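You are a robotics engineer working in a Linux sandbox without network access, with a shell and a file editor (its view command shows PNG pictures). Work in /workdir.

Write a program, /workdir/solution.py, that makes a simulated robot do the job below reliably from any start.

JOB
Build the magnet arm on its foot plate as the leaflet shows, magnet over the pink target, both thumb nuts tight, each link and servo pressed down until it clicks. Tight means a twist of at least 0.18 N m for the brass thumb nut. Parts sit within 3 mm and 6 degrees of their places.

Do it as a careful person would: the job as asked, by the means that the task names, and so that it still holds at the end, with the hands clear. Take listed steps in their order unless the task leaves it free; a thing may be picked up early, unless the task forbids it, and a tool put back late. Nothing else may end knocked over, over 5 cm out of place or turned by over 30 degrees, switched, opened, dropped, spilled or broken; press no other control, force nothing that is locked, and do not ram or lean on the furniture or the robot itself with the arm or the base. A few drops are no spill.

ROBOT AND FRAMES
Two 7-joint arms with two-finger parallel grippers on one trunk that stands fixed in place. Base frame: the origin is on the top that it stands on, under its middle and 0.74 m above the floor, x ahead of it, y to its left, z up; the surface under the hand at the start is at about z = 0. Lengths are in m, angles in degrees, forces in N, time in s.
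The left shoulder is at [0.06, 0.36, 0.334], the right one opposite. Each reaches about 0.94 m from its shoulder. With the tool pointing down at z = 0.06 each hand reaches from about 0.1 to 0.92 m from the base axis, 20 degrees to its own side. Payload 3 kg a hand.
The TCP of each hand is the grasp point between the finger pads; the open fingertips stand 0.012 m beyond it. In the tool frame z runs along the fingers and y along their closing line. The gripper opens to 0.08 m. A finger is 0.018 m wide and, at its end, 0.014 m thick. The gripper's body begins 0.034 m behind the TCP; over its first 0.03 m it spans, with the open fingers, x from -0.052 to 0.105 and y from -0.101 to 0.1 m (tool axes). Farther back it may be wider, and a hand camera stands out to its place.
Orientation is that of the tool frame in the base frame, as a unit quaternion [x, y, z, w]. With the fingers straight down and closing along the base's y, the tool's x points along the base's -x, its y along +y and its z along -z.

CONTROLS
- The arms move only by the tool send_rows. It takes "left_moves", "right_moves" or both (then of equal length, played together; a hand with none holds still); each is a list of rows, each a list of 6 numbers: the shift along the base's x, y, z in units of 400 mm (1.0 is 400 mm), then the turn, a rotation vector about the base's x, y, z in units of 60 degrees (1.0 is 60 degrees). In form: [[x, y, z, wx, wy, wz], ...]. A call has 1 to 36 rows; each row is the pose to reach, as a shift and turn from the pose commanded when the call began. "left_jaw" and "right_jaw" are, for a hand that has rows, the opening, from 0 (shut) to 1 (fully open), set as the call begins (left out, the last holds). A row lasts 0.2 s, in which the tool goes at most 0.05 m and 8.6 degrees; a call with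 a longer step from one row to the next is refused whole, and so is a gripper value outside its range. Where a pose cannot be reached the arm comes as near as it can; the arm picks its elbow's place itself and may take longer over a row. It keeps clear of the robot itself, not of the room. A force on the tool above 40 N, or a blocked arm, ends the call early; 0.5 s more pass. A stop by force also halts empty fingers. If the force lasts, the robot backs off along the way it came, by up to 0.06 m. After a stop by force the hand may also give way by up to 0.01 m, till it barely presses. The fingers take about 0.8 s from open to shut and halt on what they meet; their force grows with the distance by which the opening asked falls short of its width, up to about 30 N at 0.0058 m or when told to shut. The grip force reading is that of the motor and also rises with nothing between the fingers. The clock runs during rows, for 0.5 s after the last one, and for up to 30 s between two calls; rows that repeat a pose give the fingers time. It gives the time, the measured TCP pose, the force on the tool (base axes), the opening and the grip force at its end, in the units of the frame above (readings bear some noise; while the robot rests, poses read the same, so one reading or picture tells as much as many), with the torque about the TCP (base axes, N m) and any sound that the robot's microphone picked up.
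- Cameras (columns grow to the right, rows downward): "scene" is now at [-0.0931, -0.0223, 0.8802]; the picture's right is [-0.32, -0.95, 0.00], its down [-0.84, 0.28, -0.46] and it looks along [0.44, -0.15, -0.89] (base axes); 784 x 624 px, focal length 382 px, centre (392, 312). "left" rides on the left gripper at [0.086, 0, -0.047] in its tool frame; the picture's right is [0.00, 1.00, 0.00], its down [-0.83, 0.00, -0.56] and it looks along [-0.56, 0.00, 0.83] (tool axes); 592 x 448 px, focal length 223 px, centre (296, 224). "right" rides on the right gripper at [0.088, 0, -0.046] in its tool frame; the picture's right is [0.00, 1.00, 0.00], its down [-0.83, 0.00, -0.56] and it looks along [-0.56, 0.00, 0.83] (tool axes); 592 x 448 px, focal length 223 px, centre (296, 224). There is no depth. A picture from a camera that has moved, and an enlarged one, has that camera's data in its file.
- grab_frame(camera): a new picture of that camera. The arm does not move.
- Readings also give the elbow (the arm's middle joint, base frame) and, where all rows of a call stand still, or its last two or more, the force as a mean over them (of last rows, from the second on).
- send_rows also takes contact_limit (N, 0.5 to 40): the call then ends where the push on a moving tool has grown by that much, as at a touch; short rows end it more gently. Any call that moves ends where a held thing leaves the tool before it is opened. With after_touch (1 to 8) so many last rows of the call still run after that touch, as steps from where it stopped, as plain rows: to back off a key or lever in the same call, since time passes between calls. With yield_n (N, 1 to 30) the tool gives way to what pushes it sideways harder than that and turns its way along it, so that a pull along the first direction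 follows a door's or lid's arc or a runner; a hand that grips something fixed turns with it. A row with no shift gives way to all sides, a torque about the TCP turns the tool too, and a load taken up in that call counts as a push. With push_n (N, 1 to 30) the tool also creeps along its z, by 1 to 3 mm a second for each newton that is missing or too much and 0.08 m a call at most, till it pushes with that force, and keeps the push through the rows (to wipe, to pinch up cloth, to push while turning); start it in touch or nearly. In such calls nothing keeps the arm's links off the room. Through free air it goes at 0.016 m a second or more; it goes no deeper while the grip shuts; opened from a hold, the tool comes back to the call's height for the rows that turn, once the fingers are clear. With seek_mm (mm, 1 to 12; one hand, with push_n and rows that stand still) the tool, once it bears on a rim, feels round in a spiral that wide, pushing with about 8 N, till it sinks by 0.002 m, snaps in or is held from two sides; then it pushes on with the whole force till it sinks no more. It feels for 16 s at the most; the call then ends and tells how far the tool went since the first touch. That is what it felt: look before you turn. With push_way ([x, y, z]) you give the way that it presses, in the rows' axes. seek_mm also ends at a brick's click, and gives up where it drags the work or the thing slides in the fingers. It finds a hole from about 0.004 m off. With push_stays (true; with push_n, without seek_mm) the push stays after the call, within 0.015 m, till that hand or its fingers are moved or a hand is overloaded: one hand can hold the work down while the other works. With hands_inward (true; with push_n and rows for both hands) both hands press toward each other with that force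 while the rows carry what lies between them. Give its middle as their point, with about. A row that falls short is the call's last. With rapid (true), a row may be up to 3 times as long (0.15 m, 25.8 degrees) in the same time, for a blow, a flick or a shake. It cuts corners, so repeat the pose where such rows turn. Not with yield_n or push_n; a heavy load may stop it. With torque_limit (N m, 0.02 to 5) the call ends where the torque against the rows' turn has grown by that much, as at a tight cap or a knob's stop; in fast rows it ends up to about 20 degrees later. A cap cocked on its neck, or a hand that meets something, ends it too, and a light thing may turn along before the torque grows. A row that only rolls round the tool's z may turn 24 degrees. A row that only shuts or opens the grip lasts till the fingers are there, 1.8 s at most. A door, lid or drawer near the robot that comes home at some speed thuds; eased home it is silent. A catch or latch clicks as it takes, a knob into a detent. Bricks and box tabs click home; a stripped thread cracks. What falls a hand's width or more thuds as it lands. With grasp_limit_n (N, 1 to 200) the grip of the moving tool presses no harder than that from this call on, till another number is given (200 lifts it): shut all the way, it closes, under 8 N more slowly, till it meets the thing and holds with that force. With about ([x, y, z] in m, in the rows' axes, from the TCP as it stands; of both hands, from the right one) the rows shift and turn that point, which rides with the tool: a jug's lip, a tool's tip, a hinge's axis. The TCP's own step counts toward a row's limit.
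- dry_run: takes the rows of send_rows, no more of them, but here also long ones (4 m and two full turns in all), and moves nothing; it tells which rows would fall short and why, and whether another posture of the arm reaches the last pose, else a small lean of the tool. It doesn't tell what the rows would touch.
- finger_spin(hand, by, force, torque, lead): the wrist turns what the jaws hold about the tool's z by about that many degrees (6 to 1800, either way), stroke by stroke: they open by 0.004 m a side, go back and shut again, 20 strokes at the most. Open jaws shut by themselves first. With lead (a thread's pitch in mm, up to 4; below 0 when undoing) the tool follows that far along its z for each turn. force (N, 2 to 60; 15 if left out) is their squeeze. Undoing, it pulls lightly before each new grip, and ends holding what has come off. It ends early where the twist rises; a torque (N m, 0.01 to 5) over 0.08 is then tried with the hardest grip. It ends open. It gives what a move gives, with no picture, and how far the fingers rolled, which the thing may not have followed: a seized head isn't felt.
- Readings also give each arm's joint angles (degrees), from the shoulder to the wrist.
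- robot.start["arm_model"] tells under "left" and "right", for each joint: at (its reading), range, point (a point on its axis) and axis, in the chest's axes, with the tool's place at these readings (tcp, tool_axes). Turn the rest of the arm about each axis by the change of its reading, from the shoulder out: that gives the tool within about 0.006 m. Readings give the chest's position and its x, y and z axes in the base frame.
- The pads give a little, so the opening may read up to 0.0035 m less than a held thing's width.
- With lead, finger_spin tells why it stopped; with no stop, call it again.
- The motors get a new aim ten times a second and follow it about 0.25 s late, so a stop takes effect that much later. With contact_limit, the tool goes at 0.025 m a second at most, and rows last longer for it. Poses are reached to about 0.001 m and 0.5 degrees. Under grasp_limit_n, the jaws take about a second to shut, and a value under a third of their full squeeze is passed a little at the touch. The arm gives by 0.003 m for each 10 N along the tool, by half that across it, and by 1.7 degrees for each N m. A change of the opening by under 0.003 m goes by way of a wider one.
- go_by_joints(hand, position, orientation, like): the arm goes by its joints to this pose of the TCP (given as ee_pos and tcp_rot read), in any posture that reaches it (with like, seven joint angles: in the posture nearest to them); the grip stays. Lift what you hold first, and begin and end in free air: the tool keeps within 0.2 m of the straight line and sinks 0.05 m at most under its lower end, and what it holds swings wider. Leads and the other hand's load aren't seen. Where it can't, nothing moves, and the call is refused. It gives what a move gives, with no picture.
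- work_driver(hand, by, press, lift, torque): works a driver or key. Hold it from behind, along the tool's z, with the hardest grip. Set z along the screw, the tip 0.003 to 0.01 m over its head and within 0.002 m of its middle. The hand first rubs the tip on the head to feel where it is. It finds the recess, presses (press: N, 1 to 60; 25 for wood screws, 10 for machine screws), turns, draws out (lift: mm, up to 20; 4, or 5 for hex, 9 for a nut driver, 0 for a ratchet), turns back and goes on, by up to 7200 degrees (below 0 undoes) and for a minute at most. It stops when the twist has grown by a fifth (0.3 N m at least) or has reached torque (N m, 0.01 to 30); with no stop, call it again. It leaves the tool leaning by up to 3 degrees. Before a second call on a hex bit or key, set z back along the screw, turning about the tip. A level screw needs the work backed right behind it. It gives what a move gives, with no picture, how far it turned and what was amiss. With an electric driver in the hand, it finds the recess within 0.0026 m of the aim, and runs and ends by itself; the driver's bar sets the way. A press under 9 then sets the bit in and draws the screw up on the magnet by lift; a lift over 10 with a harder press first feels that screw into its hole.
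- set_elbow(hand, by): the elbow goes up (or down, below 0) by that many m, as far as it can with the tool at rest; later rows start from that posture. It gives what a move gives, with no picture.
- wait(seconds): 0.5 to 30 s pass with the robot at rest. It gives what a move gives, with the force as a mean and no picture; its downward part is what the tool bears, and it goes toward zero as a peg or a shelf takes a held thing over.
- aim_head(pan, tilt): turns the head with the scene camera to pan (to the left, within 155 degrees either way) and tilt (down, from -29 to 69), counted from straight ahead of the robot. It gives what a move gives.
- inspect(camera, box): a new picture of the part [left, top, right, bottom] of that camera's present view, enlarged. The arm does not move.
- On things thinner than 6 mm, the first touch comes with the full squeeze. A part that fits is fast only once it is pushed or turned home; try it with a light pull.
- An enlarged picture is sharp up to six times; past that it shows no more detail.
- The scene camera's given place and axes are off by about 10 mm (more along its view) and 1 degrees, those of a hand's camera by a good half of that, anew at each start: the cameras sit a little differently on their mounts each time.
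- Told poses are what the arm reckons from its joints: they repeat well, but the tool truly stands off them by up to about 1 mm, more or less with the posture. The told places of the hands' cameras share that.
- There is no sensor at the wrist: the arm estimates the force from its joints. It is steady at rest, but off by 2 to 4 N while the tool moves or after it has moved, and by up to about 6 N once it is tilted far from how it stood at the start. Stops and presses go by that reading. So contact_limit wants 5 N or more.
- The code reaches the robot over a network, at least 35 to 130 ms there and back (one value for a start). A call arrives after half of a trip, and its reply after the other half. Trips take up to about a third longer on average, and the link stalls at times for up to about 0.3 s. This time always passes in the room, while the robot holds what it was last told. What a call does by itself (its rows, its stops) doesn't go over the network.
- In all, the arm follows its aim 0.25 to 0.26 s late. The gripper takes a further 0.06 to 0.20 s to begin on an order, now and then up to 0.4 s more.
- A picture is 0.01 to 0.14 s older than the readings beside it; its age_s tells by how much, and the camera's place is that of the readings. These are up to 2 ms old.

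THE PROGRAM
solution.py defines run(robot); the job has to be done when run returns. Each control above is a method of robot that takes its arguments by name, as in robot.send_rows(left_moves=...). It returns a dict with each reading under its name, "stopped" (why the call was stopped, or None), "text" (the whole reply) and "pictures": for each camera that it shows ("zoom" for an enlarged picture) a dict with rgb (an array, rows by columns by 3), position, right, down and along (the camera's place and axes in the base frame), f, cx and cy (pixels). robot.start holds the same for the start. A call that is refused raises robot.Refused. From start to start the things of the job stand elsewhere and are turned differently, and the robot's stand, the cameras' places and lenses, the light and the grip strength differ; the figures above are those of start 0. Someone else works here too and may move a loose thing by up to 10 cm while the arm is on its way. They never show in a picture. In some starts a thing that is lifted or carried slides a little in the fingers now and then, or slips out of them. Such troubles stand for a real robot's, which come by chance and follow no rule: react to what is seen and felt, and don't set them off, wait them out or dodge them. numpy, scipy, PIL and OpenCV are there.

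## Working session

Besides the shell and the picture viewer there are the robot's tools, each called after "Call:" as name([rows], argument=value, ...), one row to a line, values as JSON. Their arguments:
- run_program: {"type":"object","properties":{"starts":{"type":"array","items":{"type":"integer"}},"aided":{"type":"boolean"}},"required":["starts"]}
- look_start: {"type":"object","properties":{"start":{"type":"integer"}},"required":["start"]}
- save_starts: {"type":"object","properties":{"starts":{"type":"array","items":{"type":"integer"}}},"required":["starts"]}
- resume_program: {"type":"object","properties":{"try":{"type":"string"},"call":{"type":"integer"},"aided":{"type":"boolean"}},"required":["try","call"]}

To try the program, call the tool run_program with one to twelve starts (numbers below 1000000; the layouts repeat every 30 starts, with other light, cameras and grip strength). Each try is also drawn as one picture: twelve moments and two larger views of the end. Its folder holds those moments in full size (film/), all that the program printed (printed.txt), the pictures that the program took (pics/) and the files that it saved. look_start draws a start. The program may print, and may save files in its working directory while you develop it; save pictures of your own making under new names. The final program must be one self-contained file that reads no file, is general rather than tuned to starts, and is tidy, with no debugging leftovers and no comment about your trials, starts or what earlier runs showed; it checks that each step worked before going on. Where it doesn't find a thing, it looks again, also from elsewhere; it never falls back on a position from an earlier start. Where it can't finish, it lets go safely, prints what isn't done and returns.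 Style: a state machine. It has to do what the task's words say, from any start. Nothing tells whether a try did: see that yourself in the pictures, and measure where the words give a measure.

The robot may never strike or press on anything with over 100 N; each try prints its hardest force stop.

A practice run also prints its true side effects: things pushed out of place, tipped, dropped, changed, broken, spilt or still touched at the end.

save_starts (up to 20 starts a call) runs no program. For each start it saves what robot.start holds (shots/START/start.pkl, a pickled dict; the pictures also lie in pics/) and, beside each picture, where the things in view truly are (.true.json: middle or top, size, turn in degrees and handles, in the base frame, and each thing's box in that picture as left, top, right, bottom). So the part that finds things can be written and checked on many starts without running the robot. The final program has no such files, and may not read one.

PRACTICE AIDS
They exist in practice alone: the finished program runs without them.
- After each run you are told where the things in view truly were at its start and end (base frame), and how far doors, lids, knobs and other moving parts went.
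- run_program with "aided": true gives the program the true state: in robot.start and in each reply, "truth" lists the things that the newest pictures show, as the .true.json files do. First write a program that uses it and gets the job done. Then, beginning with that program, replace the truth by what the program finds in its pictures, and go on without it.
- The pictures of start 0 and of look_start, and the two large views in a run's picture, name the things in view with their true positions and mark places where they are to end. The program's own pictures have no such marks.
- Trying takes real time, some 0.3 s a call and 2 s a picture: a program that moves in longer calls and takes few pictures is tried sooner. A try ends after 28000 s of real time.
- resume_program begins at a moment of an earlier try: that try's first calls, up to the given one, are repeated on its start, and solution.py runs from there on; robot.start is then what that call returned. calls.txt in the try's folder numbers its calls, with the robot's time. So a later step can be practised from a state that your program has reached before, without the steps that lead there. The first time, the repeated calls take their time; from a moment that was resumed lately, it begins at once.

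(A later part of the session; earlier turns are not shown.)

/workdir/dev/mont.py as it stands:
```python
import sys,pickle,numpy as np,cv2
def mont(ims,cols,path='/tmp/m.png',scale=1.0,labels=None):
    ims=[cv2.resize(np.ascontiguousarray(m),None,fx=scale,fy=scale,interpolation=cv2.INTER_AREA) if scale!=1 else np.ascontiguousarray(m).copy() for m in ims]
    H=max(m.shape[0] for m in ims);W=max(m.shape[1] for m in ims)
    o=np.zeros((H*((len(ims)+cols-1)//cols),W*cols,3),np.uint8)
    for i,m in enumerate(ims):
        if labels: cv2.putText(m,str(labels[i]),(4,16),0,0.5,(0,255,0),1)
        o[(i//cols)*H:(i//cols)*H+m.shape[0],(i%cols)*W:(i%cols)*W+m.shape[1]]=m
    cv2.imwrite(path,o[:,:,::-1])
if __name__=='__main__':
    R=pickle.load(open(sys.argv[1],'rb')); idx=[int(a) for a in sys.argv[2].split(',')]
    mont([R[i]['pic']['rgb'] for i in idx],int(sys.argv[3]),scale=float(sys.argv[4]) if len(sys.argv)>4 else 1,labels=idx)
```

View /workdir/runs/044_start269/film.png

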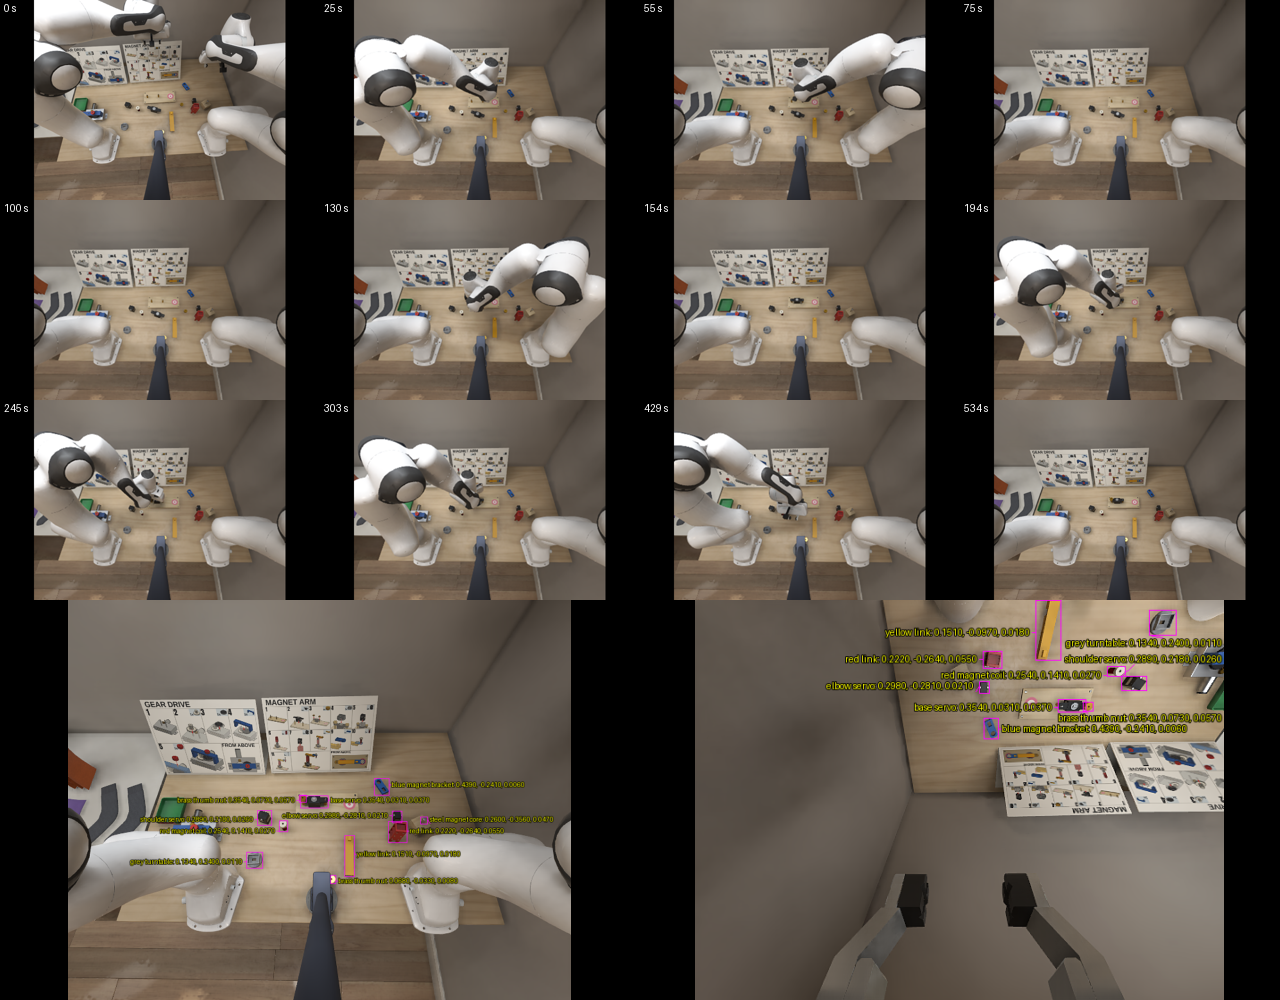

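View /workdir/runs/044_start270/film.png

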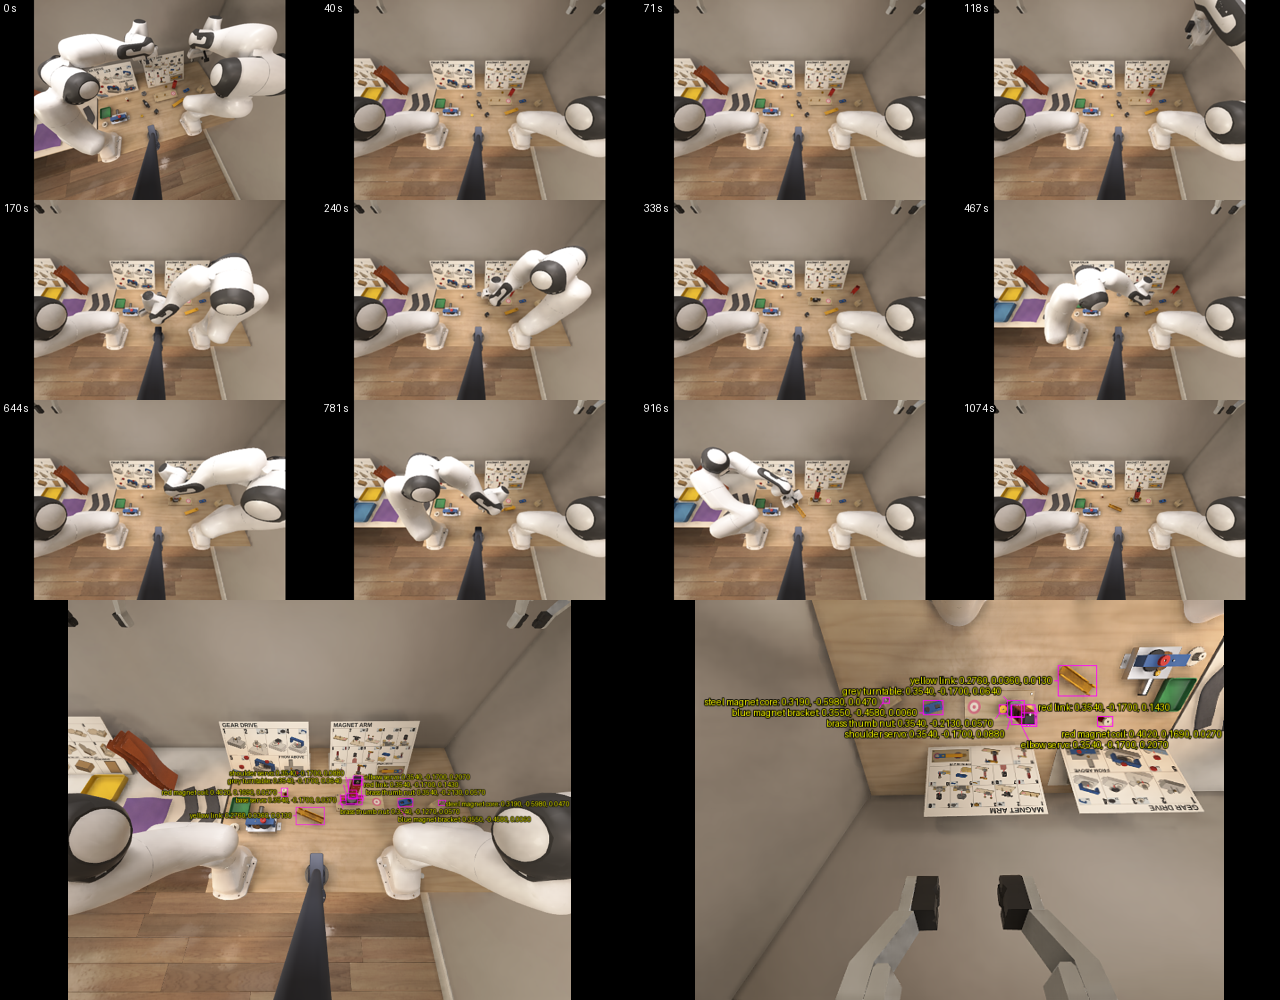

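View /workdir/runs/044_start271/film.png

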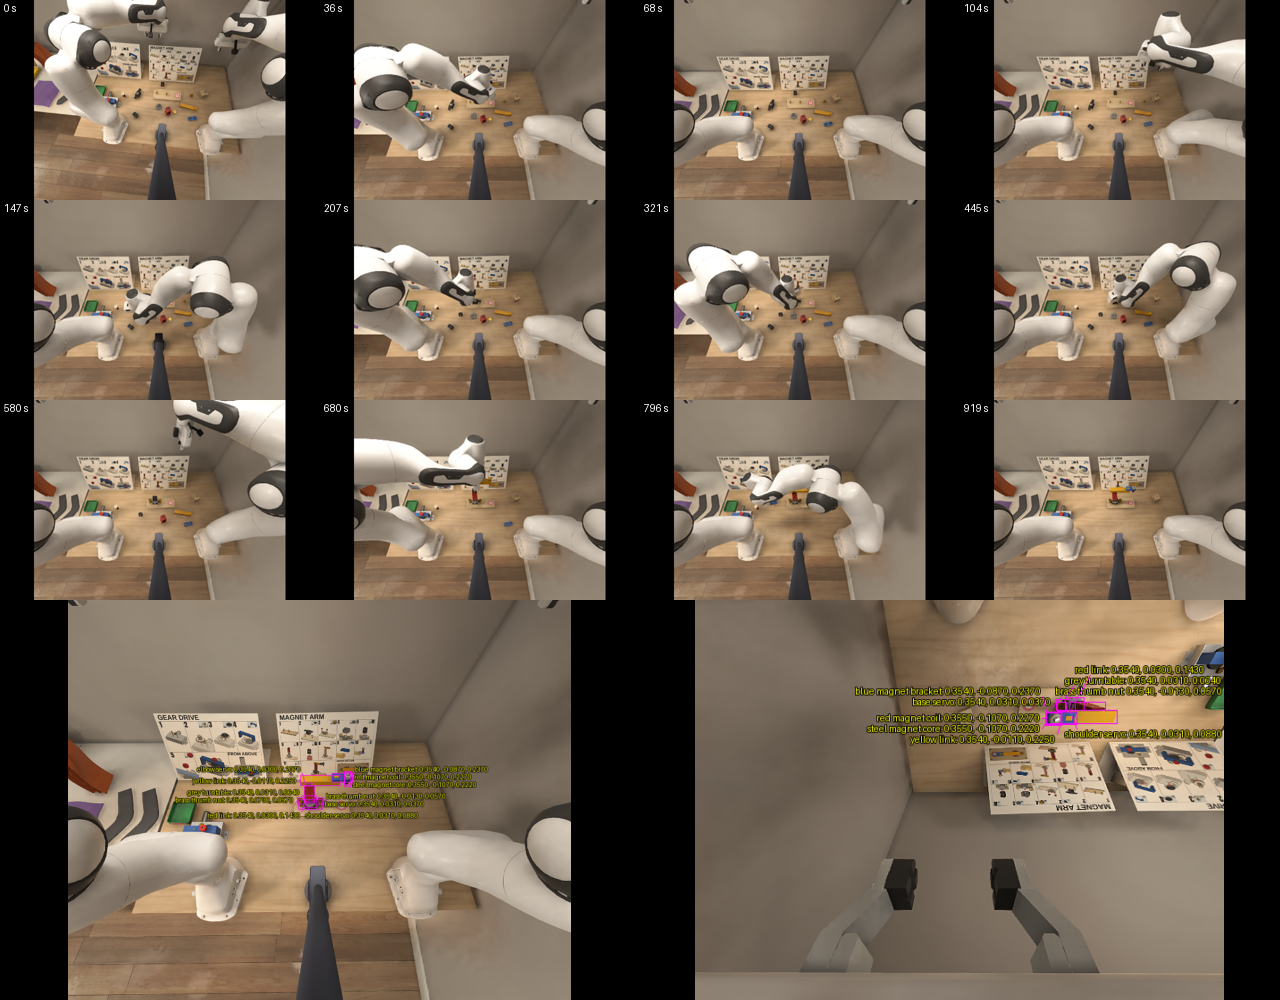

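```bash
cd /workdir; awk '{print substr($0,1,170)}' runs/044_start269/calls.txt | sed -n '195,260p'; cat dev/_p.py
```

```text
195 331.0 s go_by_joints
196 333.0 s go_by_joints
197 334.9 s send_rows
198 336.9 s go_by_joints
199 338.6 s go_by_joints
200 338.8 s grab_frame
201 339.2 s inspect
202 339.9 s dry_run
203 340.8 s send_rows
204 342.6 s send_rows
205 344.1 s send_rows
206 365.5 s go_by_joints
207 367.1 s go_by_joints
208 367.9 s send_rows
209 369.8 s go_by_joints
210 371.5 s go_by_joints
211 373.2 s go_by_joints
212 373.3 s grab_frame
213 373.7 s inspect
214 374.4 s dry_run
215 375.6 s send_rows
216 375.8 s inspect
217 377.0 s send_rows
218 379.0 s send_rows
219 383.3 s send_rows
220 384.1 s send_rows
221 389.4 s send_rows
222 390.2 s send_rows
223 392.0 s send_rows
224 392.8 s send_rows
225 395.1 s send_rows
226 396.9 s send_rows
227 399.2 s send_rows
228 399.3 s grab_frame
229 399.7 s inspect
230 429.1 s go_by_joints
231 431.1 s go_by_joints
232 433.0 s go_by_joints
233 435.1 s go_by_joints
234 436.4 s send_rows
235 436.5 s grab_frame
236 436.9 s inspect
237 458.9 s send_rows
238 459.7 s send_rows
239 459.8 s grab_frame
240 460.1 s inspect
241 482.6 s send_rows
242 483.5 s send_rows
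243 483.6 s grab_frame
244 484.0 s inspect
245 506.7 s send_rows
246 507.5 s send_rows
247 507.6 s grab_frame
248 508.0 s inspect
249 531.3 s go_by_joints
250 533.9 s go_by_joints
import sys,glob,os,cv2,json
from mont import mont
def pics(run):
    d='/workdir/runs/'+run
    calls=[l.split() for l in open(d+'/calls.txt')]
    files=sorted(glob.glob(d+'/pics/*.png'),key=lambda p:int(os.path.basename(p).split('_')[0]))
    want=[c for c in calls if c[3] in('inspect','grab_frame')]
    return list(zip(want[::-1],files[::-1]))[::-1],calls
if __name__=='__main__':
    run,a,b=sys.argv[1],int(sys.argv[2]),int(sys.argv[3]); P,calls=pics(run)
    sel=[(c,f) for c,f in P if a<=int(c[0])<=b][::int(sys.argv[6]) if len(sys.argv)>6 else 1]
    mont([cv2.resize(cv2.imread(f)[:,:,::-1],(592,448)) for c,f in sel],int(sys.argv[4]),scale=float(sys.argv[5]),labels=[c[0]+' '+c[1] for c,f in sel])
    for c,f in sel: print(c[0],json.load(open(f[:-3]+'json'))['position'],end='; ')
    print(); print(' '.join(f"{c[0]}:{c[1]}{c[3][0] if c[3]!='grab_frame' else 'F'}" for c in calls if a<=int(c[0])<=b))
```

```bash
cd /workdir; cat src/d_parts.py
```

```text
# ---------------------------------------------------------------- the kit (sizes in mm)

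def notched(x0, x1, top, axle_x, axle_z, corners):
    """A side plate with a slot, open below, for a servo's axle."""
    outline = span(x0, x1, 0, top, (0, 0) + corners)
    slot = np.r_[[[axle_x - 7.4, 0]], arc(7.4, axle_x, axle_z, 180, 0, 10), [[axle_x + 7.4, 0]]]
    return np.r_[outline[:8], slot, outline[8:]]


def joint_servo(length, width, height, axle_z, axle_y, label):
    return Shape(
        Prism("black", oblong(length, width), 0, height, soft=0.9),
        Prism("steel", ring(7, 0, axle_z), -axle_y, axle_y, "y", soft=0.4),
        Prism("black", ring(2.1, 0, axle_z, 16), -axle_y - 0.1, axle_y + 0.1, "y"),
        Prism("steel", span(*label), -length / 2 - 0.1, length / 2 + 0.1, "x"))


def thumb_nut(rim):
    return Shape(Prism("yellow", ring(6.5), 0, 5, holes=[ring(2.8, sides=20)], soft=0.5),
                 Prism("yellow", rim, 5, 16, holes=[ring(2.8, sides=20)]))


@dataclass(eq=False)
class Grip:
    """The tool's pose in a part's frame, the width between the pads, how much less it is liked,
    and whether the part can be seated with it or only moved about on the table.
    A loose grip need not lie flat on the part's faces and only serves to tug it along."""
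    pose: np.ndarray
    width: float
    cost: float
    seats: bool
    loose: bool = False

    @property
    def opening(self):
        return min(self.width + 11 * MM, 0.08)


PAD = frame((0, 0, 4 * MM))
LENS = np.array([87, 0, -47]) * MM


def grips(x, z, width, yaws, cost=0.0, seats=True, angles=(0, 15, -15, 30, -30, 45, -45)):
    """Grips from above, straight and leaning about the closing line with the fingertips no lower."""
    found = []
    for angle in angles:
        lift = 8 * (math.cos(math.radians(angle)) - 1) + 9 * abs(math.sin(math.radians(angle)))
        found += [Grip(tool_down((x * MM, 0, (z + lift) * MM), yaw) @ PAD @ turn("y", angle) @ inverse(PAD),
                       width * MM, cost, seats) for yaw in yaws]
    return found


def pinches(x, z, width, yaws, cost=0.0, seats=True, face=0):
    """Grips from all round a closing line, with that line in the middle of the pads or nearer their ends.
    Where the faces reach `face` mm around the line, the pads may also stay that much short of it."""
    offsets = [(0, 0), (0, 4), (4, 4), (-4, 4)] + [(aside, face) for aside in (0, 6, -6) if face]
    line = np.array([x, 0, z]) * MM
    return [Grip(tool_down(line, yaw) @ turn("y", angle) @ frame(-PAD[:3, 3] - (aside * MM, 0, back * MM)),
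                 width * MM, cost + abs(aside) / 3 + back / 2, seats)
            for yaw, angle, (aside, back) in product(yaws, range(0, 360, 15), offsets)]


@dataclass
class Goal:
    """Where a thing is brought, where it then comes to lie, and how much less that is liked.
    A part that slides home by its own weight may be let go `short` of its seat."""
    pose: np.ndarray
    settled: np.ndarray
    cost: float = 0.0
    short: float = 0.0

    def moved(self, motion):
        return Goal(motion @ self.pose, motion @ self.settled, self.cost)


ALONG, ACROSS, ANY_WAY = (0, 180), (90, 270), range(0, 360, 30)
FLAT = (58, -58)


@dataclass(eq=False)
class Kind:
    """A kind of thing. Its frame stands on its foot; `folds` is how often it repeats in a turn.
    `top_grips` are for when it stands, `pinch_lines` for when it has fallen over.
    A `reversible` thing looks the same upside down, but snaps only one way up."""
    name: str
    paint: str
    folds: int
    shape: Shape
    top_grips: list = ()
    pinch_lines: list = ()
    reversible: bool = False

    @property
    def round(self):
        return self.folds > 4

    def alike(self, pose):
        """Poses in which the thing looks and fits the same."""
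        count = min(self.folds, 12)
        return [pose @ turn("z", 360 * k / count) for k in range(count)]

    def reversed(self, pose):
        return pose @ frame(self.shape.middle) @ turn("x", 180) @ frame(-self.shape.middle)

    def grounded(self, pose, floor=0.0):
        """A pose moved up or down until the thing touches a floor."""
        return raised(pose, floor - carry(pose, self.shape.corners)[:, 2].min())

    @cached_property
    def centre(self):
        return self.shape.skin.mean(0)

    def shows_side(self, grip):
        """Whether the hand's camera sees the held thing enough from the side to tell how it is tilted."""
        return not self.round or abs(unit(carry(grip.pose, LENS) - self.shape.middle)[2]) < 0.95

    def usable(self, grips):
        """The grips that keep the gripper clear of the thing itself and, for seating it, the camera's view too."""
        own = spheres(np.r_[self.shape.points[::3], self.shape.skin], 0)
        tree = cKDTree(own[:, :3])

        def clear(grip):
            strokes = product((0, 0.015), (grip.width + 3 * MM, grip.opening))
            return not (grip.seats and tree.query(carry(grip.pose, LENS))[0] < 0.02) and all(
                gripper_room(backed(grip.pose, back), opening, own) > 0.5 * MM for back, opening in strokes)

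        return [replace(grip, seats=grip.seats and self.shows_side(grip)) for grip in filter(clear, grips)]

    @cached_property
    def grips(self):
        return self.usable(self.top_grips)

    @cached_property
    def pinches(self):
        return self.usable(grip for line in self.pinch_lines for grip in pinches(*line))

    @cached_property
    def rests(self):
        """The ways in which the thing can lie on the table, the least tilted first."""
        faces, found = ConvexHull(self.shape.corners).equations, []
        heights = -(faces[:, :3] @ self.centre + faces[:, 3])
        for face, height in sorted(zip(faces, heights), key=lambda pair: pair[1]):
            stable = height < heights[faces[:, :3] @ face[:3] > 0.96].min() + 0.1 * MM
            stable &= (faces[:, :3] @ (self.centre + height * face[:3]) + faces[:, 3]).max() < 0.3 * MM
            slope, yaw = math.degrees(math.acos(np.clip(-face[2], -1, 1))), math.degrees(math.atan2(face[1], face[0]))
            rest = raised(turn("y", slope) @ turn("z", 0 if self.round or abs(face[2]) > 0.999 else -yaw), -face[3])
            if stable and height < 4 * self.shape.high[1] and all(
                    pose[2, :3] @ rest[2, :3] < 0.9 for other in found for pose in self.alike(other)):
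                found.append(rest)
        return sorted(found, key=tilt)

    def rests_up_to(self, degrees):
        return [number for number, rest in enumerate(self.rests) if tilt(rest) <= degrees]

    @cache
    def landing(self, grip, number):
        """How a thing held with a grip is let go over the origin so that it comes to lie in one of its rests:
        flat if the gripper clears the table so, else on an edge over which it tips back. None if it cannot be."""
        for tip, rest in product((0, 10, -10, 20, -20, 30, -30, 45, -45), self.alike(self.rests[number])):
            if abs((rest @ grip.pose)[2, 1]) < 0.2 and lean(rest @ grip.pose @ turn("y", tip)) < 65:
                rest = frame(-carry(rest, self.shape.middle) * (1, 1, 0)) @ rest
                edge, hinge = carry(rest, self.shape.corners), (rest @ grip.pose)[:3, 1]
                tipped = [twist(np.r_[0, 0, 0, math.radians(share * tip) * hinge]) for share in (1, 1.4, 1.7)]
                edge = edge[carry(tipped[0], edge)[:, 2].argmin()]
                tipped = [self.grounded(frame(edge) @ pose @ frame(-edge) @ rest) for pose in tipped]
                rising = np.diff([carry(pose, self.centre)[2] for pose in tipped]).min() >= 0
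                if rising and table_room(tipped[0] @ grip.pose, grip.opening) > MM:
                    return Goal(tipped[0], rest, abs(tip) / 5)
        return None

    @cached_property
    def twins(self):
        """The turns about its middle after which the thing takes about the same room."""
        size, found = self.shape.high - self.shape.low, []
        rotations = Rotation.create_group("O").as_matrix()
        for rotation in sorted(rotations, key=lambda matrix: -matrix.trace() - matrix[2, 2]):
            twin = frame(self.shape.middle - rotation @ self.shape.middle, rotation)
            same = [pose for other in found for pose in self.alike(other) + [self.reversed(other)] * self.reversible]
            if np.abs(np.abs(rotation) @ size - size).max() < 9 * MM and all(gap(pose, twin)[1] > 35 for pose in same):
                found.append(twin)
        return found


PLATE = Kind("foot plate", "pink", 1, Shape(
    Prism("wood", span(-72, 172.2, -49.9, 49.9), 0, 12, soft=0.4),
    Prism("pink", ring(24.1, 137.3, sides=48), 12, 12.1, holes=[ring(15.2, 137.3, sides=48)]),
    Prism("pink", ring(6, 137.3), 12, 12.1),
    *[Prism("yellow", ring(6.2, x, sides=6, phase=30), 12, 45.4) for x in (-43, 43)],
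    *[Prism("steel", ring(2.5, x, sides=16), 45.4, 57.7, soft=1) for x in (-43, 43)],
    *[Prism("steel", ring(4.3, x, y, 16), 12, 12.7, soft=0.3) for x in (-62.3, 162.4) for y in (-40.1, 40.1)]))

CARD = Kind("leaflet", "white", 1, Shape(
    Prism("white", [(0, 0), (193, 0), (135, 265)], -210, 210, "x"), grain=6 * MM))

BLOCK = Kind("wood block", "wood", 4, Shape(Prism("wood", oblong(50, 50), 0, 50, holes=[ring(3.4, sides=16)])))

BASE_SERVO = Kind("base servo", "black", 2, Shape(
    Prism("black", oblong(46, 32), 0, 38, soft=0.9),
    Prism("black", oblong(104.2, 22, radius=5.2), 32.5, 36, holes=[ring(2.8, x, sides=20) for x in (-43, 43)]),
    Prism("steel", ring(11.1), 38, 40.1),
    Prism("steel", oblong(14, 8), 40.1, 47, soft=0.8),
), grips(0, 27, 32, ALONG) + grips(0, 38, 32, ALONG, cost=2) + grips(0, 53, 14, ACROSS, cost=9),
    [(0, 26, 32, ALONG), (0, 12, 32, ALONG, 2), (0, 14, 46, ACROSS, 2, False, 13)])

NUT = Kind("brass thumb nut", "yellow", 18, thumb_nut(ring(1, sides=36) * np.tile([[13.1], [12.4]], (18, 1))),
           grips(0, 17.5, 26, ANY_WAY, angles=[0])
           + grips(0, 17.5, 26, ANY_WAY, seats=False, angles=(20, -20, 40, -40, 53, -53)),
           [(0, 10.5, 26, ANY_WAY, 0, False), (0, 8.5, 26, ANY_WAY, 1, False)])

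TURNTABLE = Kind("grey turntable", "grey", 2, Shape(
    Prism("grey", ring(27.5, sides=40), 0, 9, holes=[oblong(14.7, 8.7)]),
    Prism("grey", oblong(42.3, 34.2), 9, 21, holes=[oblong(37.3, 29.3)]),
), grips(0, 22.5, 34.4, ALONG) + grips(0, 22.5, 42.3, ACROSS, cost=2)
    + grips(0, 14.5, 55, (-45, -25, 25, 45, 135, 155, 205, 225), cost=5)
    + grips(0, 14.5, 55, range(10, 360, 20), cost=6, seats=False, angles=(22, -22, 38, -38)),
    [(0, 5.5, 55, ANY_WAY)])

SHOULDER_SERVO = Kind("shoulder servo", "black", 2, joint_servo(36, 28, 52, 38, 18.4, (-11.2, 11.2, 20.6, 32)),
                      grips(0, 40, 36, ACROSS) + grips(0, 40, 36.8, ALONG, cost=3),
                      [(0, 36, 36, ACROSS, 0, True, 10), (0, 16, 36, ACROSS, 2, False, 10),
                       (0, 38, 36.8, ALONG, 2), (0, 14, 28, ALONG, 2, False, 10)])

RED_LINK = Kind("red link", "red", 2, Shape(
    *[Prism("red", notched(-18, 18, 97, 0, 12, (4.2, 4.2)), 14.4 * s, 17.4 * s, "y") for s in (-1, 1)],
    *[Prism("red", oblong(36, 34.8), low, high) for low, high in ((26.3, 30.5), (60.3, 64.3), (94.1, 97))],
    Prism("red", oblong(36, 34.8), 97, 109, holes=[oblong(30.9, 22.9)], soft=0.6),
), grips(0, 100, 34.8, ALONG) + grips(0, 103, 36, ACROSS, cost=1)
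    + grips(0, 97, 34.8, ALONG, cost=4, angles=FLAT) + grips(0, 99, 36, ACROSS, cost=5, angles=FLAT),
    [(0, 98, 34.8, ALONG), (0, 62, 34.8, ALONG), (0, 101, 36, ACROSS), (0, 28, 34.8, ALONG, 2, False),
     (0, 62, 36, ACROSS, 4, False), (0, 28, 36, ACROSS, 5, False)])

ELBOW_SERVO = Kind("elbow servo", "black", 2, joint_servo(30, 22, 42, 31, 15.5, (-8.1, 8.1, 15.7, 27.1)),
                   grips(0, 31, 30, ACROSS) + grips(0, 31, 31, ALONG, cost=3),
                   [(0, 29, 30, ACROSS, 0, True, 8), (0, 14, 30, ACROSS, 2, False, 8), (0, 31, 31, ALONG, 2),
                    (0, 11, 22, ALONG, 2, False, 8)])

YELLOW_LINK = Kind("yellow link", "yellow", 1, Shape(
    *[Prism("yellow", notched(-71, 71, 24, -41, 10, (4.8, 0)), 11.4 * s, 14.45 * s, "y") for s in (-1, 1)],
    Prism("yellow", oblong(142, 28.9), 21, 24),
    Prism("yellow", oblong(17.8, 11.8, 57), 24, 35.8, soft=0.7),
), grips(-23, 17, 28.8, [180]) + grips(-23, 17, 28.8, [0], cost=2) + grips(-59, 17, 28.8, ALONG, cost=6)
    + grips(10, 17, 28.8, ALONG, seats=False) + grips(40, 24, 28.8, ALONG, cost=3, seats=False)
    + grips(57, 37.5, 17.8, ACROSS, cost=6, seats=False),
    [(-20, 14, 28.8, ALONG), (-60, 14, 28.8, ALONG, 3), (15, 14, 28.8, ALONG, 0, False),
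     (55, 14, 28.8, ALONG, 3, False), (57, 32, 17.8, ACROSS, 3, False), (57, 36, 17.8, ACROSS, 5, False)])

BRACKET = Kind("blue magnet bracket", "blue", 1, Shape(
    Prism("blue", span(-34.5, 34.5, -15, 15, (7.9, 0, 0, 7.9)), 0, 12,
          holes=[oblong(18.9, 12.9, -19.5), ring(9.5, 19.5)]),
), grips(-17, 14.5, 30, ALONG) + grips(0, 14.5, 69, ACROSS, cost=5) + grips(15, 14.5, 30, ALONG, cost=3, seats=False),
    [(-17, 7, 30, ALONG), (15, 7, 30, ALONG, 1, False), (0, 7, 69, ACROSS, 2), (-26, 6, 30, ALONG, 2, False, 8),
     (20, 6, 30, ALONG, 3, False, 8), (0, 6, 69, ACROSS, 3, False, 8)], reversible=True)

COIL = Kind("red magnet coil", "red", 360, Shape(
    Prism("white", ring(8.6), 0, 2.7, soft=0.4),
    Prism("red", ring(8.85), 2.7, 42.2),
    Prism("white", ring(13.65), 42.2, 52.6, holes=[ring(3.2, sides=20)], soft=0.4),
), grips(0, 55.5, 27, ANY_WAY), [(0, 48.5, 27, ALONG), (0, 22, 17.7, ANY_WAY, 1, False)])

CORE = Kind("steel magnet core", "steel", 6, Shape(
    Prism("steel", ring(3, sides=20), 0, 75),
    Prism("steel", ring(7.55, sides=6, phase=30), 75, 85.8, soft=0.4),
), grips(0, 88.5, 13.1, range(30, 390, 60)), [(0, 81.5, 14, ALONG), (0, 58, 6, ALONG, 4)])

# From afar the nut's knurl is lost, and the core's shaft mirrors the wood so that only its head stands out.
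PLAIN_NUT = Kind(NUT.name, "yellow", 360, thumb_nut(ring(12.8)))
CORE_IN_BLOCK = Kind(CORE.name, "white", 4, Shape(
    *BLOCK.shape.prisms, Prism("wood", ring(3, sides=20), 50, 79), Prism("white", ring(7.1), 79, 89.8)))


class Finish(Enum):
    """What makes a part fast once it is in its seat."""
    WEIGHT = auto()
    PUSH = auto()
    CLICK = auto()
    TIGHTEN = auto()


@dataclass(eq=False)
class Step:
    """A step of the leaflet. The part seats at (x, z) of the part of step `on`, after sliding `depth` down,
    and may be pressed with `force` (N) at the most."""
    kind: Kind
    on: int
    x: float
    z: float
    depth: float
    finish: Finish = Finish.PUSH
    force: float = 15

    @property
    def seat(self):
        return frame((self.x * MM, 0, self.z * MM))


STEPS = (
    Step(PLATE, 0, 0, 0, 0),
    Step(BASE_SERVO, 0, 0, 12.9, 12.5),
    Step(NUT, 0, -43, 48.9, 10.2, Finish.TIGHTEN),
    Step(NUT, 0, 43, 48.9, 10.2, Finish.TIGHTEN),
    Step(TURNTABLE, 1, 0, 40, 7, Finish.CLICK, 26),
    Step(SHOULDER_SERVO, 4, 0, 9, 12, Finish.CLICK, 26),
    Step(RED_LINK, 5, 0, 26.3, 26, Finish.CLICK, 26),
    Step(ELBOW_SERVO, 6, 0, 97.3, 12, Finish.CLICK, 26),
    Step(YELLOW_LINK, 7, 41, 21, 21, Finish.CLICK, 22),
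    Step(BRACKET, 8, 76.5, 24, 12, Finish.CLICK, 12),
    Step(COIL, 9, 19.5, -30.2, 42.2, Finish.WEIGHT),
    Step(CORE, 10, 0, -21.8, 75, Finish.WEIGHT),
)
FIRST_FRAIL, FIRST_AT_END = 5, 9


@dataclass(eq=False)
class Thing:
    kind: Kind
    pose: np.ndarray

    @property
    def shape(self):
        return self.kind.shape

    @property
    def middle(self):
        return carry(self.pose, self.shape.middle)

    @property
    def corners(self):
        return carry(self.pose, self.shape.corners)

    @property
    def floor(self):
        return self.corners[:, 2].min()

    @property
    def perched(self):
        """Whether the thing is up on the built arm."""
        return self.floor > 0.04

    @property
    def in_block(self):
        return self.kind is CORE and self.upright

    @property
    def upright(self):
        return tilt(self.pose) < 8

    @property
    def grips(self):
        return self.kind.grips if self.upright else self.kind.pinches

    def is_open_above(self, tool, opening):
        """Whether open fingers around the thing can go straight up without catching it."""
        own = spheres(carry(self.pose, self.shape.cloud), 0)
        return all(gripper_room(raised(tool, rise), opening, own) > 0 for rise in (0.006, 0.012, 0.02, 0.035, 0.05))

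    def loose_grips(self, random):
        """Grips for tugging: the proper ones, and some from random sides that have any piece of the thing between
        the pads. These are liked the less, the more wedged that piece is: it would be squeezed out."""
        yield from (replace(grip, seats=False, loose=True) for grip in self.grips)
        skin, own = carry(self.pose, self.shape.skin), spheres(carry(self.pose, self.shape.cloud), 0)
        turns = random.uniform((0, -55, -30), (360, 55, 30), (3000, 3))
        lowest = MM if self.floor < 4 * MM else self.floor + 1.5 * MM
        for spot, (yaw, swing, roll) in zip(random.choice(skin, len(turns)), turns):
            pose, width = tool_down(spot, yaw) @ turn("y", swing) @ turn("x", roll) @ inverse(PAD), 0.0
            for _ in range(3):
                pose = raised(pose, max(0, lowest - finger_heights(pose, width + 11 * MM)[0]))
                x, y, z = carry(inverse(pose), skin).T / MM
                held, near = y[(np.abs(x) < 7) & (z < 9.5) & (z > -10)], y[(np.abs(x) < 11) & (z < 13)]
                if not len(held):
                    break
                pose, width = pose @ frame((0, (near.min() + near.max()) / 2 * MM, 0)), np.ptp(near) * MM
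            else:
                wedge = np.ptp(near) - np.ptp(held)
                holds = wedge < (2.5 if self.upright else 12) and 4 * MM < width < 0.072
                if holds and gripper_room(pose, width + 4 * MM, own) > 0:
                    yield Grip(inverse(self.pose) @ pose, width, 4 + 1.5 * wedge + abs(roll) / 10, False, True)

    def laid(self):
        """The thing itself. If it is round and has fallen over, its frame is turned so that its y axis is level."""
        if self.kind.round and 8 <= tilt(self.pose) <= 172:
            self.pose = self.pose @ turn("z", math.degrees(math.atan2(-self.pose[2, 1], -self.pose[2, 0])))
        return self
```

```bash
cd /workdir; cat src/h_space.py src/f_body.py
```

```text
# ---------------------------------------------------------------- keeping clear of things

def box_room(points, radii, boxes):
    """The least distance between some spheres and some boxes, below zero where they overlap."""
    beyond = np.maximum(boxes[:, :1] - points, points - boxes[:, 1:])
    distance = np.linalg.norm(np.maximum(beyond, 0), axis=2) + np.minimum(beyond.max(2), 0)
    return (distance - radii).min(initial=0.1)


def gripper_room(pose, opening, balls):
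    """The least distance between the gripper and some spheres."""
    local, radii = carry(inverse(pose), balls[:, :3]), balls[:, 3]
    local[:, 1] = np.abs(local[:, 1])
    close = (np.abs(local) - radii[:, None] < (0.13, 0.125, 0.32)).all(1) & (local[:, 2] - radii < 0.035)
    return box_room(local[close], radii[close], gripper_boxes(opening))


def finger_heights(pose, opening):
    """The heights of the gripper's pieces over the table, the fingertips' first."""
    boxes = gripper_boxes(opening) * [[[1, 0, 1], [1, 1, 1]]]
    boxes[:, 0, 1] = -boxes[:, 1, 1]
    return pose[2, 3] + (boxes * pose[2, :3]).min(1).sum(1)


def table_room(pose, opening):
    """How well the gripper clears the table. Its fingertips may come nearer than the rest of it."""
    heights = finger_heights(pose, opening)
    return min(4 * heights[0] - 2 * MM, heights[1:].min() - MM)


JOINT_WEIGHTS = np.array([1, 1, 0.7, 0.8, 0.4, 0.5, 0.3])


def lift_of(kind):
    """How far a thing is first lifted straight up. The core has to leave its block."""
    return 0.06 if kind is CORE else 0.025


def tug_lift(thing):
    """How far a loosely held thing is lifted: just off the table, but well off the built arm."""
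    return 0.025 if thing.perched else 4 * MM


@dataclass
class Walls:
    """The y of the wall on the right, and the x up to which the wall ahead surely leaves room."""
    side: float = -math.inf
    back: float = math.inf

    def room(self, points):
        return np.minimum(points[..., 1] - self.side, self.back - points[..., 0])


@dataclass
class Access:
    """How an arm makes a straight stroke: how awkward that is, and its pose and posture at the far end."""
    cost: float
    far: np.ndarray
    joints: np.ndarray


class Space:
    """Spheres on everything that one arm has to keep clear of while the other is parked, and the walls.
    The robot itself keeps a hand KEEP_OUT away from both arms. `least` is the room that a stroke must leave."""

    def __init__(self, arm, obstacles, walls, least):
        self.arm, self.kinematics, self.walls, self.least, self.known = arm, arm.kinematics, walls, least, {}
        arms = np.r_[arm.rig.feet, arm_links(arm.rig.other(arm).kinematics, PARKED)]
        self.robot = np.r_[MAST, arms + (0, 0, 0, KEEP_OUT)]
        self.spheres = np.r_[obstacles, self.robot]
        self.slack = np.r_[np.zeros(len(obstacles) + len(MAST)), np.full(len(arms), KEEP_OUT)]
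        self.tree = cKDTree(obstacles[obstacles[:, 2] > 0.02, :3])

    def hand_room(self, pose, opening, load=None):
        """How far the gripper and its load stay from the things, the table and the walls."""
        room = min(table_room(pose, opening), self.walls.room(carry(pose, GRIPPER_OUTLINE)).min() - 0.012)
        if room < self.least:
            return room
        apart = self.spheres[:, :3] - carry(pose, (0, 0, -0.09))
        near = np.einsum("ij,ij->i", apart, apart) < (0.24 + self.spheres[:, 3]) ** 2
        balls = self.spheres[near]
        room = min(room, gripper_room(pose, opening, balls))
        if load:
            shape, place = load.kind.shape, pose @ load.pose
            centres, radii = carry(inverse(place), balls[:, :3]), balls[:, 3] - self.slack[near]
            room = min(room, carry(place, shape.corners)[:, 2].min(),
                       box_room(centres, radii, np.array([[shape.low, shape.high]])))
        return room

    def stroke_room(self, start, end, opening, load=None):
        """The hand's least room on a straight stroke, which is looked at the more closely the tighter it is."""
        length, gone, least = max(gap(start, end)[0], MM), 0.0, 1.0
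        while True:
            room = self.hand_room(start + gone / length * (end - start), opening, load)
            least = min(least, room)
            if gone == length or least < self.least:
                return least
            gone = min(length, gone + np.clip(1.5 * room, 0.009, 0.03))

    def arm_room(self, joints):
        """For many postures: how far the arm from elbow to wrist stays from the things, the table and the walls.
        Where a joint is near the end of its range, the robot lets the elbow wander."""
        points, radii = forearm_balls(*self.kinematics.chain(joints)[:2])
        things = self.tree.query(points, distance_upper_bound=0.15)[0] - 0.008
        robot = (cdist(points.reshape(-1, 3), self.robot[:, :3]) - self.robot[:, 3]).min(1).reshape(things.shape)
        wander = 2 * MM * np.maximum(0, 20 - self.kinematics.margins(joints).min(1, keepdims=True))
        walls = self.walls.room(points) - 0.015 - wander
        return (np.min([things, robot, points[..., 2], walls], 0) - radii).min(1)

    def strain(self, joints):
        """How near postures are to the ends of their joints' ranges, or how twisted; infinite if out of range."""
        margin = self.kinematics.margins(joints)
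        cost = (np.maximum(0, 12 - margin) ** 2).sum(1) / 12 + np.maximum(0, 50 - joints[:, 3]) / 2
        cost += np.abs(joints[:, [0, 2, 4]]) @ (0.01, 0.03, 0.04) + np.maximum(0, np.abs(joints[:, 4]) - 90) / 10
        return np.where(margin.min(1) > 2, cost, np.inf)

    def awkwardness(self, joints):
        """The strain of postures with what their lack of room adds; infinite where they cannot be taken.
        A wrist that is folded back to its own shoulder, or is out behind the table, is shunned."""
        room, places = self.arm_room(joints), self.kinematics.chain(joints)[0]
        fold = np.linalg.norm(places[:, [4, 6], None] - places[:, None, [0, 2]], axis=3).min((1, 2))
        shortfalls = np.c_[0.45 - places[:, 3, 2], 0.02 - room, 0.285 - fold, 0.03 - places[:, 6, 0]]
        return np.where(room > 0, self.strain(joints) + np.maximum(0, shortfalls) @ (30, 400, 300, 150), np.inf)

    def postures(self, pose, like=None):
        """The postures that reach a pose with room to spare, the best first, and how awkward each is."""
        joints = self.kinematics.postures(pose)
        extra = np.zeros(len(joints)) if like is None else 0.15 * np.abs(joints - like).max(1)
        wanted = np.argsort(self.strain(joints) + extra)[:80]
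        cost = self.awkwardness(joints[wanted]) + extra[wanted] if len(wanted) else extra
        order = np.argsort(cost)[:np.isfinite(cost).sum()]
        return joints[wanted][order], cost[order]

    def nearest_posture(self, pose, like):
        return next(iter(self.postures(pose, like)[0]), None)

    def can_glide(self, pose):
        """Whether the arm has room at the end of a straight stroke from where it is."""
        return self.arm_room(self.kinematics.glide(self.arm.joints, pose)[0])[0] > -3 * MM

    def access(self, near, far, opening):
        """The best way to make the straight stroke between two tool poses, or None."""
        key = np.round(np.r_[near, far] * 2000).astype(int).tobytes(), opening
            self.known[key] = self.work_out_access(near, far, opening)

    def work_out_access(self, near, far, opening):
        room = self.stroke_room(near, far, opening)
        if room < self.least:
            return None
        at_near, cost = (found[:48:2] for found in self.postures(near))
        if not len(at_near):
            return None
        at_far, arrived = self.kinematics.glide(at_near, far)
        cost = np.where(arrived, cost + 0.5 * self.awkwardness(at_far), np.inf)
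        cost += np.maximum(0, np.abs(at_far - at_near).max(1) - 15) / 4
        if not np.isfinite(cost).any():
            return None
        return Access(cost.min() + max(0, 8 - room / MM) ** 2 / 8, far, at_far[cost.argmin()])

    def approach(self, thing, grip):
        """The stroke to a grip: along the fingers if there is room for that, else from straight above; or None."""
        pose = thing.pose @ grip.pose
        if self.hand_room(pose, grip.opening) < self.least:
            return None
        along = self.access(pose, backed(pose, 0.09), grip.opening)
        above = along or self.access(pose, raised(pose, 0.08), grip.opening)
        if along or (above and thing.is_open_above(pose, grip.opening)):
            return above
        return self.access(pose, backed(pose, 0.05), grip.opening)

    def way_is_clear(self, start, end, tight_ends=(0, -1)):
        """Whether the joint-wise straight way between two postures has room. Near its tight ends less will do."""
        joints = np.linspace(start, end, 5 + int((np.abs(end - start) * JOINT_WEIGHTS).max() / 2))
        poses, arm_room = self.kinematics.chain(joints)[2], self.arm_room(joints)
        for_arm, for_hand = np.full(len(joints), 0.008), np.full(len(joints), 0.02)
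        for k in tight_ends:
            gain = 0.2 * np.linalg.norm((poses - poses[k])[:, :3] * (0.04, 0.04, 0.04, 1), axis=(1, 2))
            for_arm = np.minimum(for_arm, min(-0.009, arm_room[k] - 0.004 if k == 0 else 0) + gain)
            hand_room = self.hand_room(poses[k], self.arm.width, self.arm.load)
            for_hand = np.minimum(for_hand, min(0.003, hand_room - MM) + gain)
        return (arm_room > for_arm).all() and all(
            self.hand_room(poses[k], self.arm.width, self.arm.load) > for_hand[k] for k in np.argsort(-for_hand))

    def climb(self, pose, height, opening, load):
        """The corners of a clear way from a pose up by some height, if need be with a step aside first; or None."""
        asides = [far * turn("z", yaw)[:3, 0] + 0.02 * UP
                  for far in (0.04, 0.09) for yaw in (180, 135, 225, 90, 270, 45, 315, 0)]
        for aside in [np.zeros(3), -0.05 * pose[:3, 2]] + asides:
            foot = frame(aside) @ pose
            corners = [foot] * int(aside.any()) + [raised(foot, height)]
            start = frame(0.008 * unit(corners[0][:3, 3] - pose[:3, 3])) @ pose
            strokes = pairwise([start] + corners)
            if all(self.stroke_room(*stroke, opening, load) > self.least + MM for stroke in strokes):
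                return corners
        return None

    def lift_cost(self, pose, joints, grip, kind):
        """How awkward it is to take a gripped thing up and out; infinite if the hand has no way."""
        corners = self.climb(raised(pose, lift_of(kind)), 0.22, grip.width, Load(kind, inverse(grip.pose), grip.width))
        if not corners:
            return math.inf
        return min(10, self.awkwardness(self.kinematics.glide(joints, raised(corners[-1], -0.08))[0])[0] / 3)

    def can_tug(self, thing, grip, joints, shift):
        """Whether a loosely gripped thing can be drawn along by a shift without getting any nearer to others."""
        load, start = Load(thing.kind, inverse(grip.pose), grip.width), raised(thing.pose @ grip.pose, tug_lift(thing))
        least = min(0.0, self.hand_room(start, grip.opening, load)) - 0.5 * MM
        shares = np.linspace(0, 1, 2 + int(np.linalg.norm(shift) / 0.01))[1:]
        if any(self.hand_room(frame(share * shift) @ start, grip.opening, load) < least for share in shares):
            return False
        joints, arrived = self.kinematics.glide(joints, frame(shift) @ start)
        return arrived[0] and self.awkwardness(joints)[0] < 40

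    def exits(self, pose, joints):
        """Clear straight ways up from a pose and posture, ever higher: their corners and their last postures."""
        found = [([pose], joints)]
        for height in (0.04, 0.08, 0.12, 0.17, 0.22, 0.28, 0.35):
            corners = self.climb(pose, height, self.arm.width, self.arm.load)
            if not corners:
                break
            top, arrived = self.kinematics.glide(found[-1][1], corners[-1])
            if not arrived[0] or self.awkwardness(top)[0] == np.inf or np.abs(top - joints).max() > 60:
                break
            found.append(([pose] + corners, top[0]))
        return found

    def grow(self, tree, target, tight_ends=(0,)):
        """Extends a tree of ways (corners and postures) toward a posture as far as there is room; gives the way."""
        corners, postures = min(tree, key=lambda way: np.linalg.norm((way[1][-1] - target) * JOINT_WEIGHTS))
        count = math.ceil(np.abs((target - postures[-1]) * JOINT_WEIGHTS).max() / 15)
        for joints in np.linspace(postures[-1], target, count + 1)[1:]:
            x, _, z = self.kinematics.pose(joints)[:3, 3]
            if (z > 0.3 and x < 0.1) or not self.way_is_clear(postures[-1], joints, tight_ends):
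                break
            postures = postures + [joints]
            tree.append((corners, postures))
        return corners, postures

    def shortened(self, postures):
        """The postures after the first that are left of a way when its corners are cut."""
        if len(postures) < 2:
            return []
        reached = next((k for k in range(len(postures) - 1, 1, -1) if self.way_is_clear(postures[0], postures[k])), 1)
        return [postures[reached]] + self.shortened(postures[reached:])

    def ways(self, goal, joints):
        """Clear ways to a pose and posture: corners up, postures, corners down. The low and direct ones come first,
        then detours from two trees that grow back along the arm's trail and toward random postures."""
        ups, downs = self.exits(self.arm.pose, self.arm.joints), self.exits(goal, joints)
        for (up, start), (down, end) in sorted(product(ups, downs), key=lambda pair: sum(
                corners[-1][2, 3] ** 2 + 0.004 * len(corners) for corners, _ in pair)):
            if self.way_is_clear(start, end):
                yield up[1:], [end], down[::-1]
        trees = [[(corners, [posture]) for corners, posture in exits] for exits in (ups, downs)]
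        random, kinematics = np.random.default_rng(0), self.kinematics
        for posture in self.arm.trail:
            if self.hand_room(kinematics.pose(posture), self.arm.width, self.arm.load) > 0.003:
                self.grow(trees[0], posture, (0, -1))
        for count in range(400):
            target = random.dirichlet((1, 1, 1)) @ (self.arm.joints, joints, PARKED)
            target = np.clip(target + random.normal(0, 10 + count / 10, 7), kinematics.low + 10, kinematics.high - 10)
            (up, outward), (down, inward) = (self.grow(tree, target) for tree in trees)
            if self.way_is_clear(outward[-1], inward[-1]):
                yield up[1:], self.shortened(outward + inward[::-1]), down[::-1]

    def follow(self, up, postures, down):
        """Goes along a way, and tells False if the arm has left it so far that it has to be planned anew."""
        arm = self.arm
        for pose in up:
            arm.glide(pose)
        for joints in postures:
            if not self.way_is_clear(arm.joints, joints):
                return False
            widest = max(np.abs(joints - arm.joints)[:6].max(), 1)
            hops = np.linspace(arm.joints, joints, 1 + math.ceil(widest / 45))[1:]
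            poses = self.kinematics.chain(hops)[2]
            if joints is postures[-1]:
                poses[-1] = down[0]
            for hop, pose in zip(hops, poses):
                arm.swing(hop, pose)
        for pose in down[1:]:
            arm.glide(pose)
        return True

    def travel(self, goal, joints):
        """Takes the hand to a pose and posture: up, across by the joints, and down, all clear of the things."""
        arm, passed_over = self.arm, 0
        if gap(arm.pose, goal)[0] < 0.02 and np.abs(arm.joints - joints).max() < 15:
            return arm.glide(goal, 0.1)
        for attempt in range(7):
            way = next(islice(self.ways(goal, joints), passed_over, None), None)
            if not way:
                break
            try:
                if self.follow(*way):
                    return None
            except Refusal:
                passed_over += 1 + attempt
        raise Trouble(f"there is no clear way for the {arm.name} arm")

    def park(self):
        if not self.arm.parked:
            self.travel(self.kinematics.pose(PARKED), PARKED)


# ---------------------------------------------------------------- the robot's body

def spheres(points, radius):
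    return np.c_[points, np.full(len(points), radius)]


def rod(a, b, radius):
    return spheres(np.linspace(a, b, 2 + int(math.dist(a, b) / (0.6 * radius))), radius)


MAST = np.r_[rod((0, 0, 0), (0, 0, 0.06), 0.047), rod((-0.03, 0, 0.1), (0.04, 0, 0.1), 0.04),
             rod((0, 0, 0.1), (-0.12, 0, 0.75), 0.028), [(-0.13, 0, 0.86, 0.13)]]
PARKED = np.array([0.0, -28.5, 0.0, 80.0, 0.0, 128.5, 0.0])
KEEP_OUT = 0.032


def arm_foot(kinematics):
    column = [(0, 0, 0, 76), (0, 0, 35, 73), (0, 0, 70, 67)] + [(0, 0, z, 61) for z in range(100, 340, 25)]
    heel = [(x, y, 15, 62) for x in (-30, -70, -100) for y in (-35, 35)]
    return np.array(column + heel) * MM + np.r_[kinematics.shoulder[:2], 0, 0]


def arm_links(kinematics, joints, opening=0.08):
    """Spheres on an arm, from its shoulder to its fingertips."""
    (shoulder, _, upper, elbow, wrist, _, flange), axes, tool = (result[0] for result in kinematics.chain(joints))
    sideways = 0.065 * axes[1]
    hand = [((0, -0.07, -0.07), (0, 0.07, -0.07), 0.045), ((0.06, 0, -0.07), (0.08, 0, -0.07), 0.035)]
    hand += [((0, side * (opening / 2 + 0.008), 0.003), (0, side * (opening / 2 + 0.018), -0.034), 0.017)
             for side in (-1, 1)]
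    return np.concatenate([rod(shoulder - sideways, shoulder + sideways, 0.066), rod(shoulder, upper, 0.07),
                           rod(upper, elbow, 0.075), rod(elbow, wrist, 0.07), rod(wrist, flange, 0.06),
                           rod(flange, carry(tool, (0, 0, -0.1)), 0.055)]
                          + [rod(*carry(tool, ends), radius) for *ends, radius in hand])


def forearm_balls(places, axes):
    """For many postures: the centres of balls on the arm from above the elbow to the flange, and their radii."""
    upper, elbow, wrist, flange = (places[:, k] for k in (2, 3, 4, 6))
    balls = [(upper, 0.08), (flange, 0.06)] + [(elbow + share * (wrist - elbow), 0.072) for share in np.arange(7) / 6]
    for side in (-1, 1):
        balls += [(elbow + 0.055 * side * axes[:, 3], 0.068), (wrist + 0.07 * side * axes[:, 5], 0.06),
                  (0.7 * wrist + 0.3 * elbow + 0.06 * side * axes[:, 5], 0.04)]
    return np.stack([centre for centre, _ in balls], 1), np.array([radius for _, radius in balls])


def gripper_boxes(opening):
    """Corners of boxes around the gripper's half on the +y side: the finger from its tip up, then the rest."""
    half = opening / MM / 2
    return MM * np.array([((-9, half, -4), (9, half + 15, 12)), ((-11, half, -13), (11, half + 23, -4)),
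                          ((-13, half, -34), (13, half + 31, -13)), ((-21, -1, -100), (21, 102, -34)),
                          ((-53, -1, -80), (0, 17, -44)), ((0, -1, -95), (107, 15, -47)),
                          ((-26, -1, -155), (26, 102, -100)), ((-47, -1, -260), (47, 47, -90))])


GRIPPER_OUTLINE = MM * np.array([(x, y, z) for x, y in ((107, 0), (-53, 0), *product((-26, 26), (-102, 102)))
                                 for z in (-34, -130)] + [(0, -50, 12), (0, 50, 12)])


class Fingers(Shape):
    """The fingers, somewhat enlarged. They only hide things, so they need no edge points."""

    def __init__(self, opening):
        half = opening / MM / 2 - 1
        self.prisms = [Prism("black", span(-wide, wide, *sorted((side * half, side * (half + thick)))), low, high)
                       for side in (-1, 1) for wide, thick, low, high in ((11, 18, -10, 14), (13, 32, -34, -6))]
        self.prisms.append(Prism("white", oblong(40, 204), -100, -33))
        self.cloud = np.zeros((1, 3))
```

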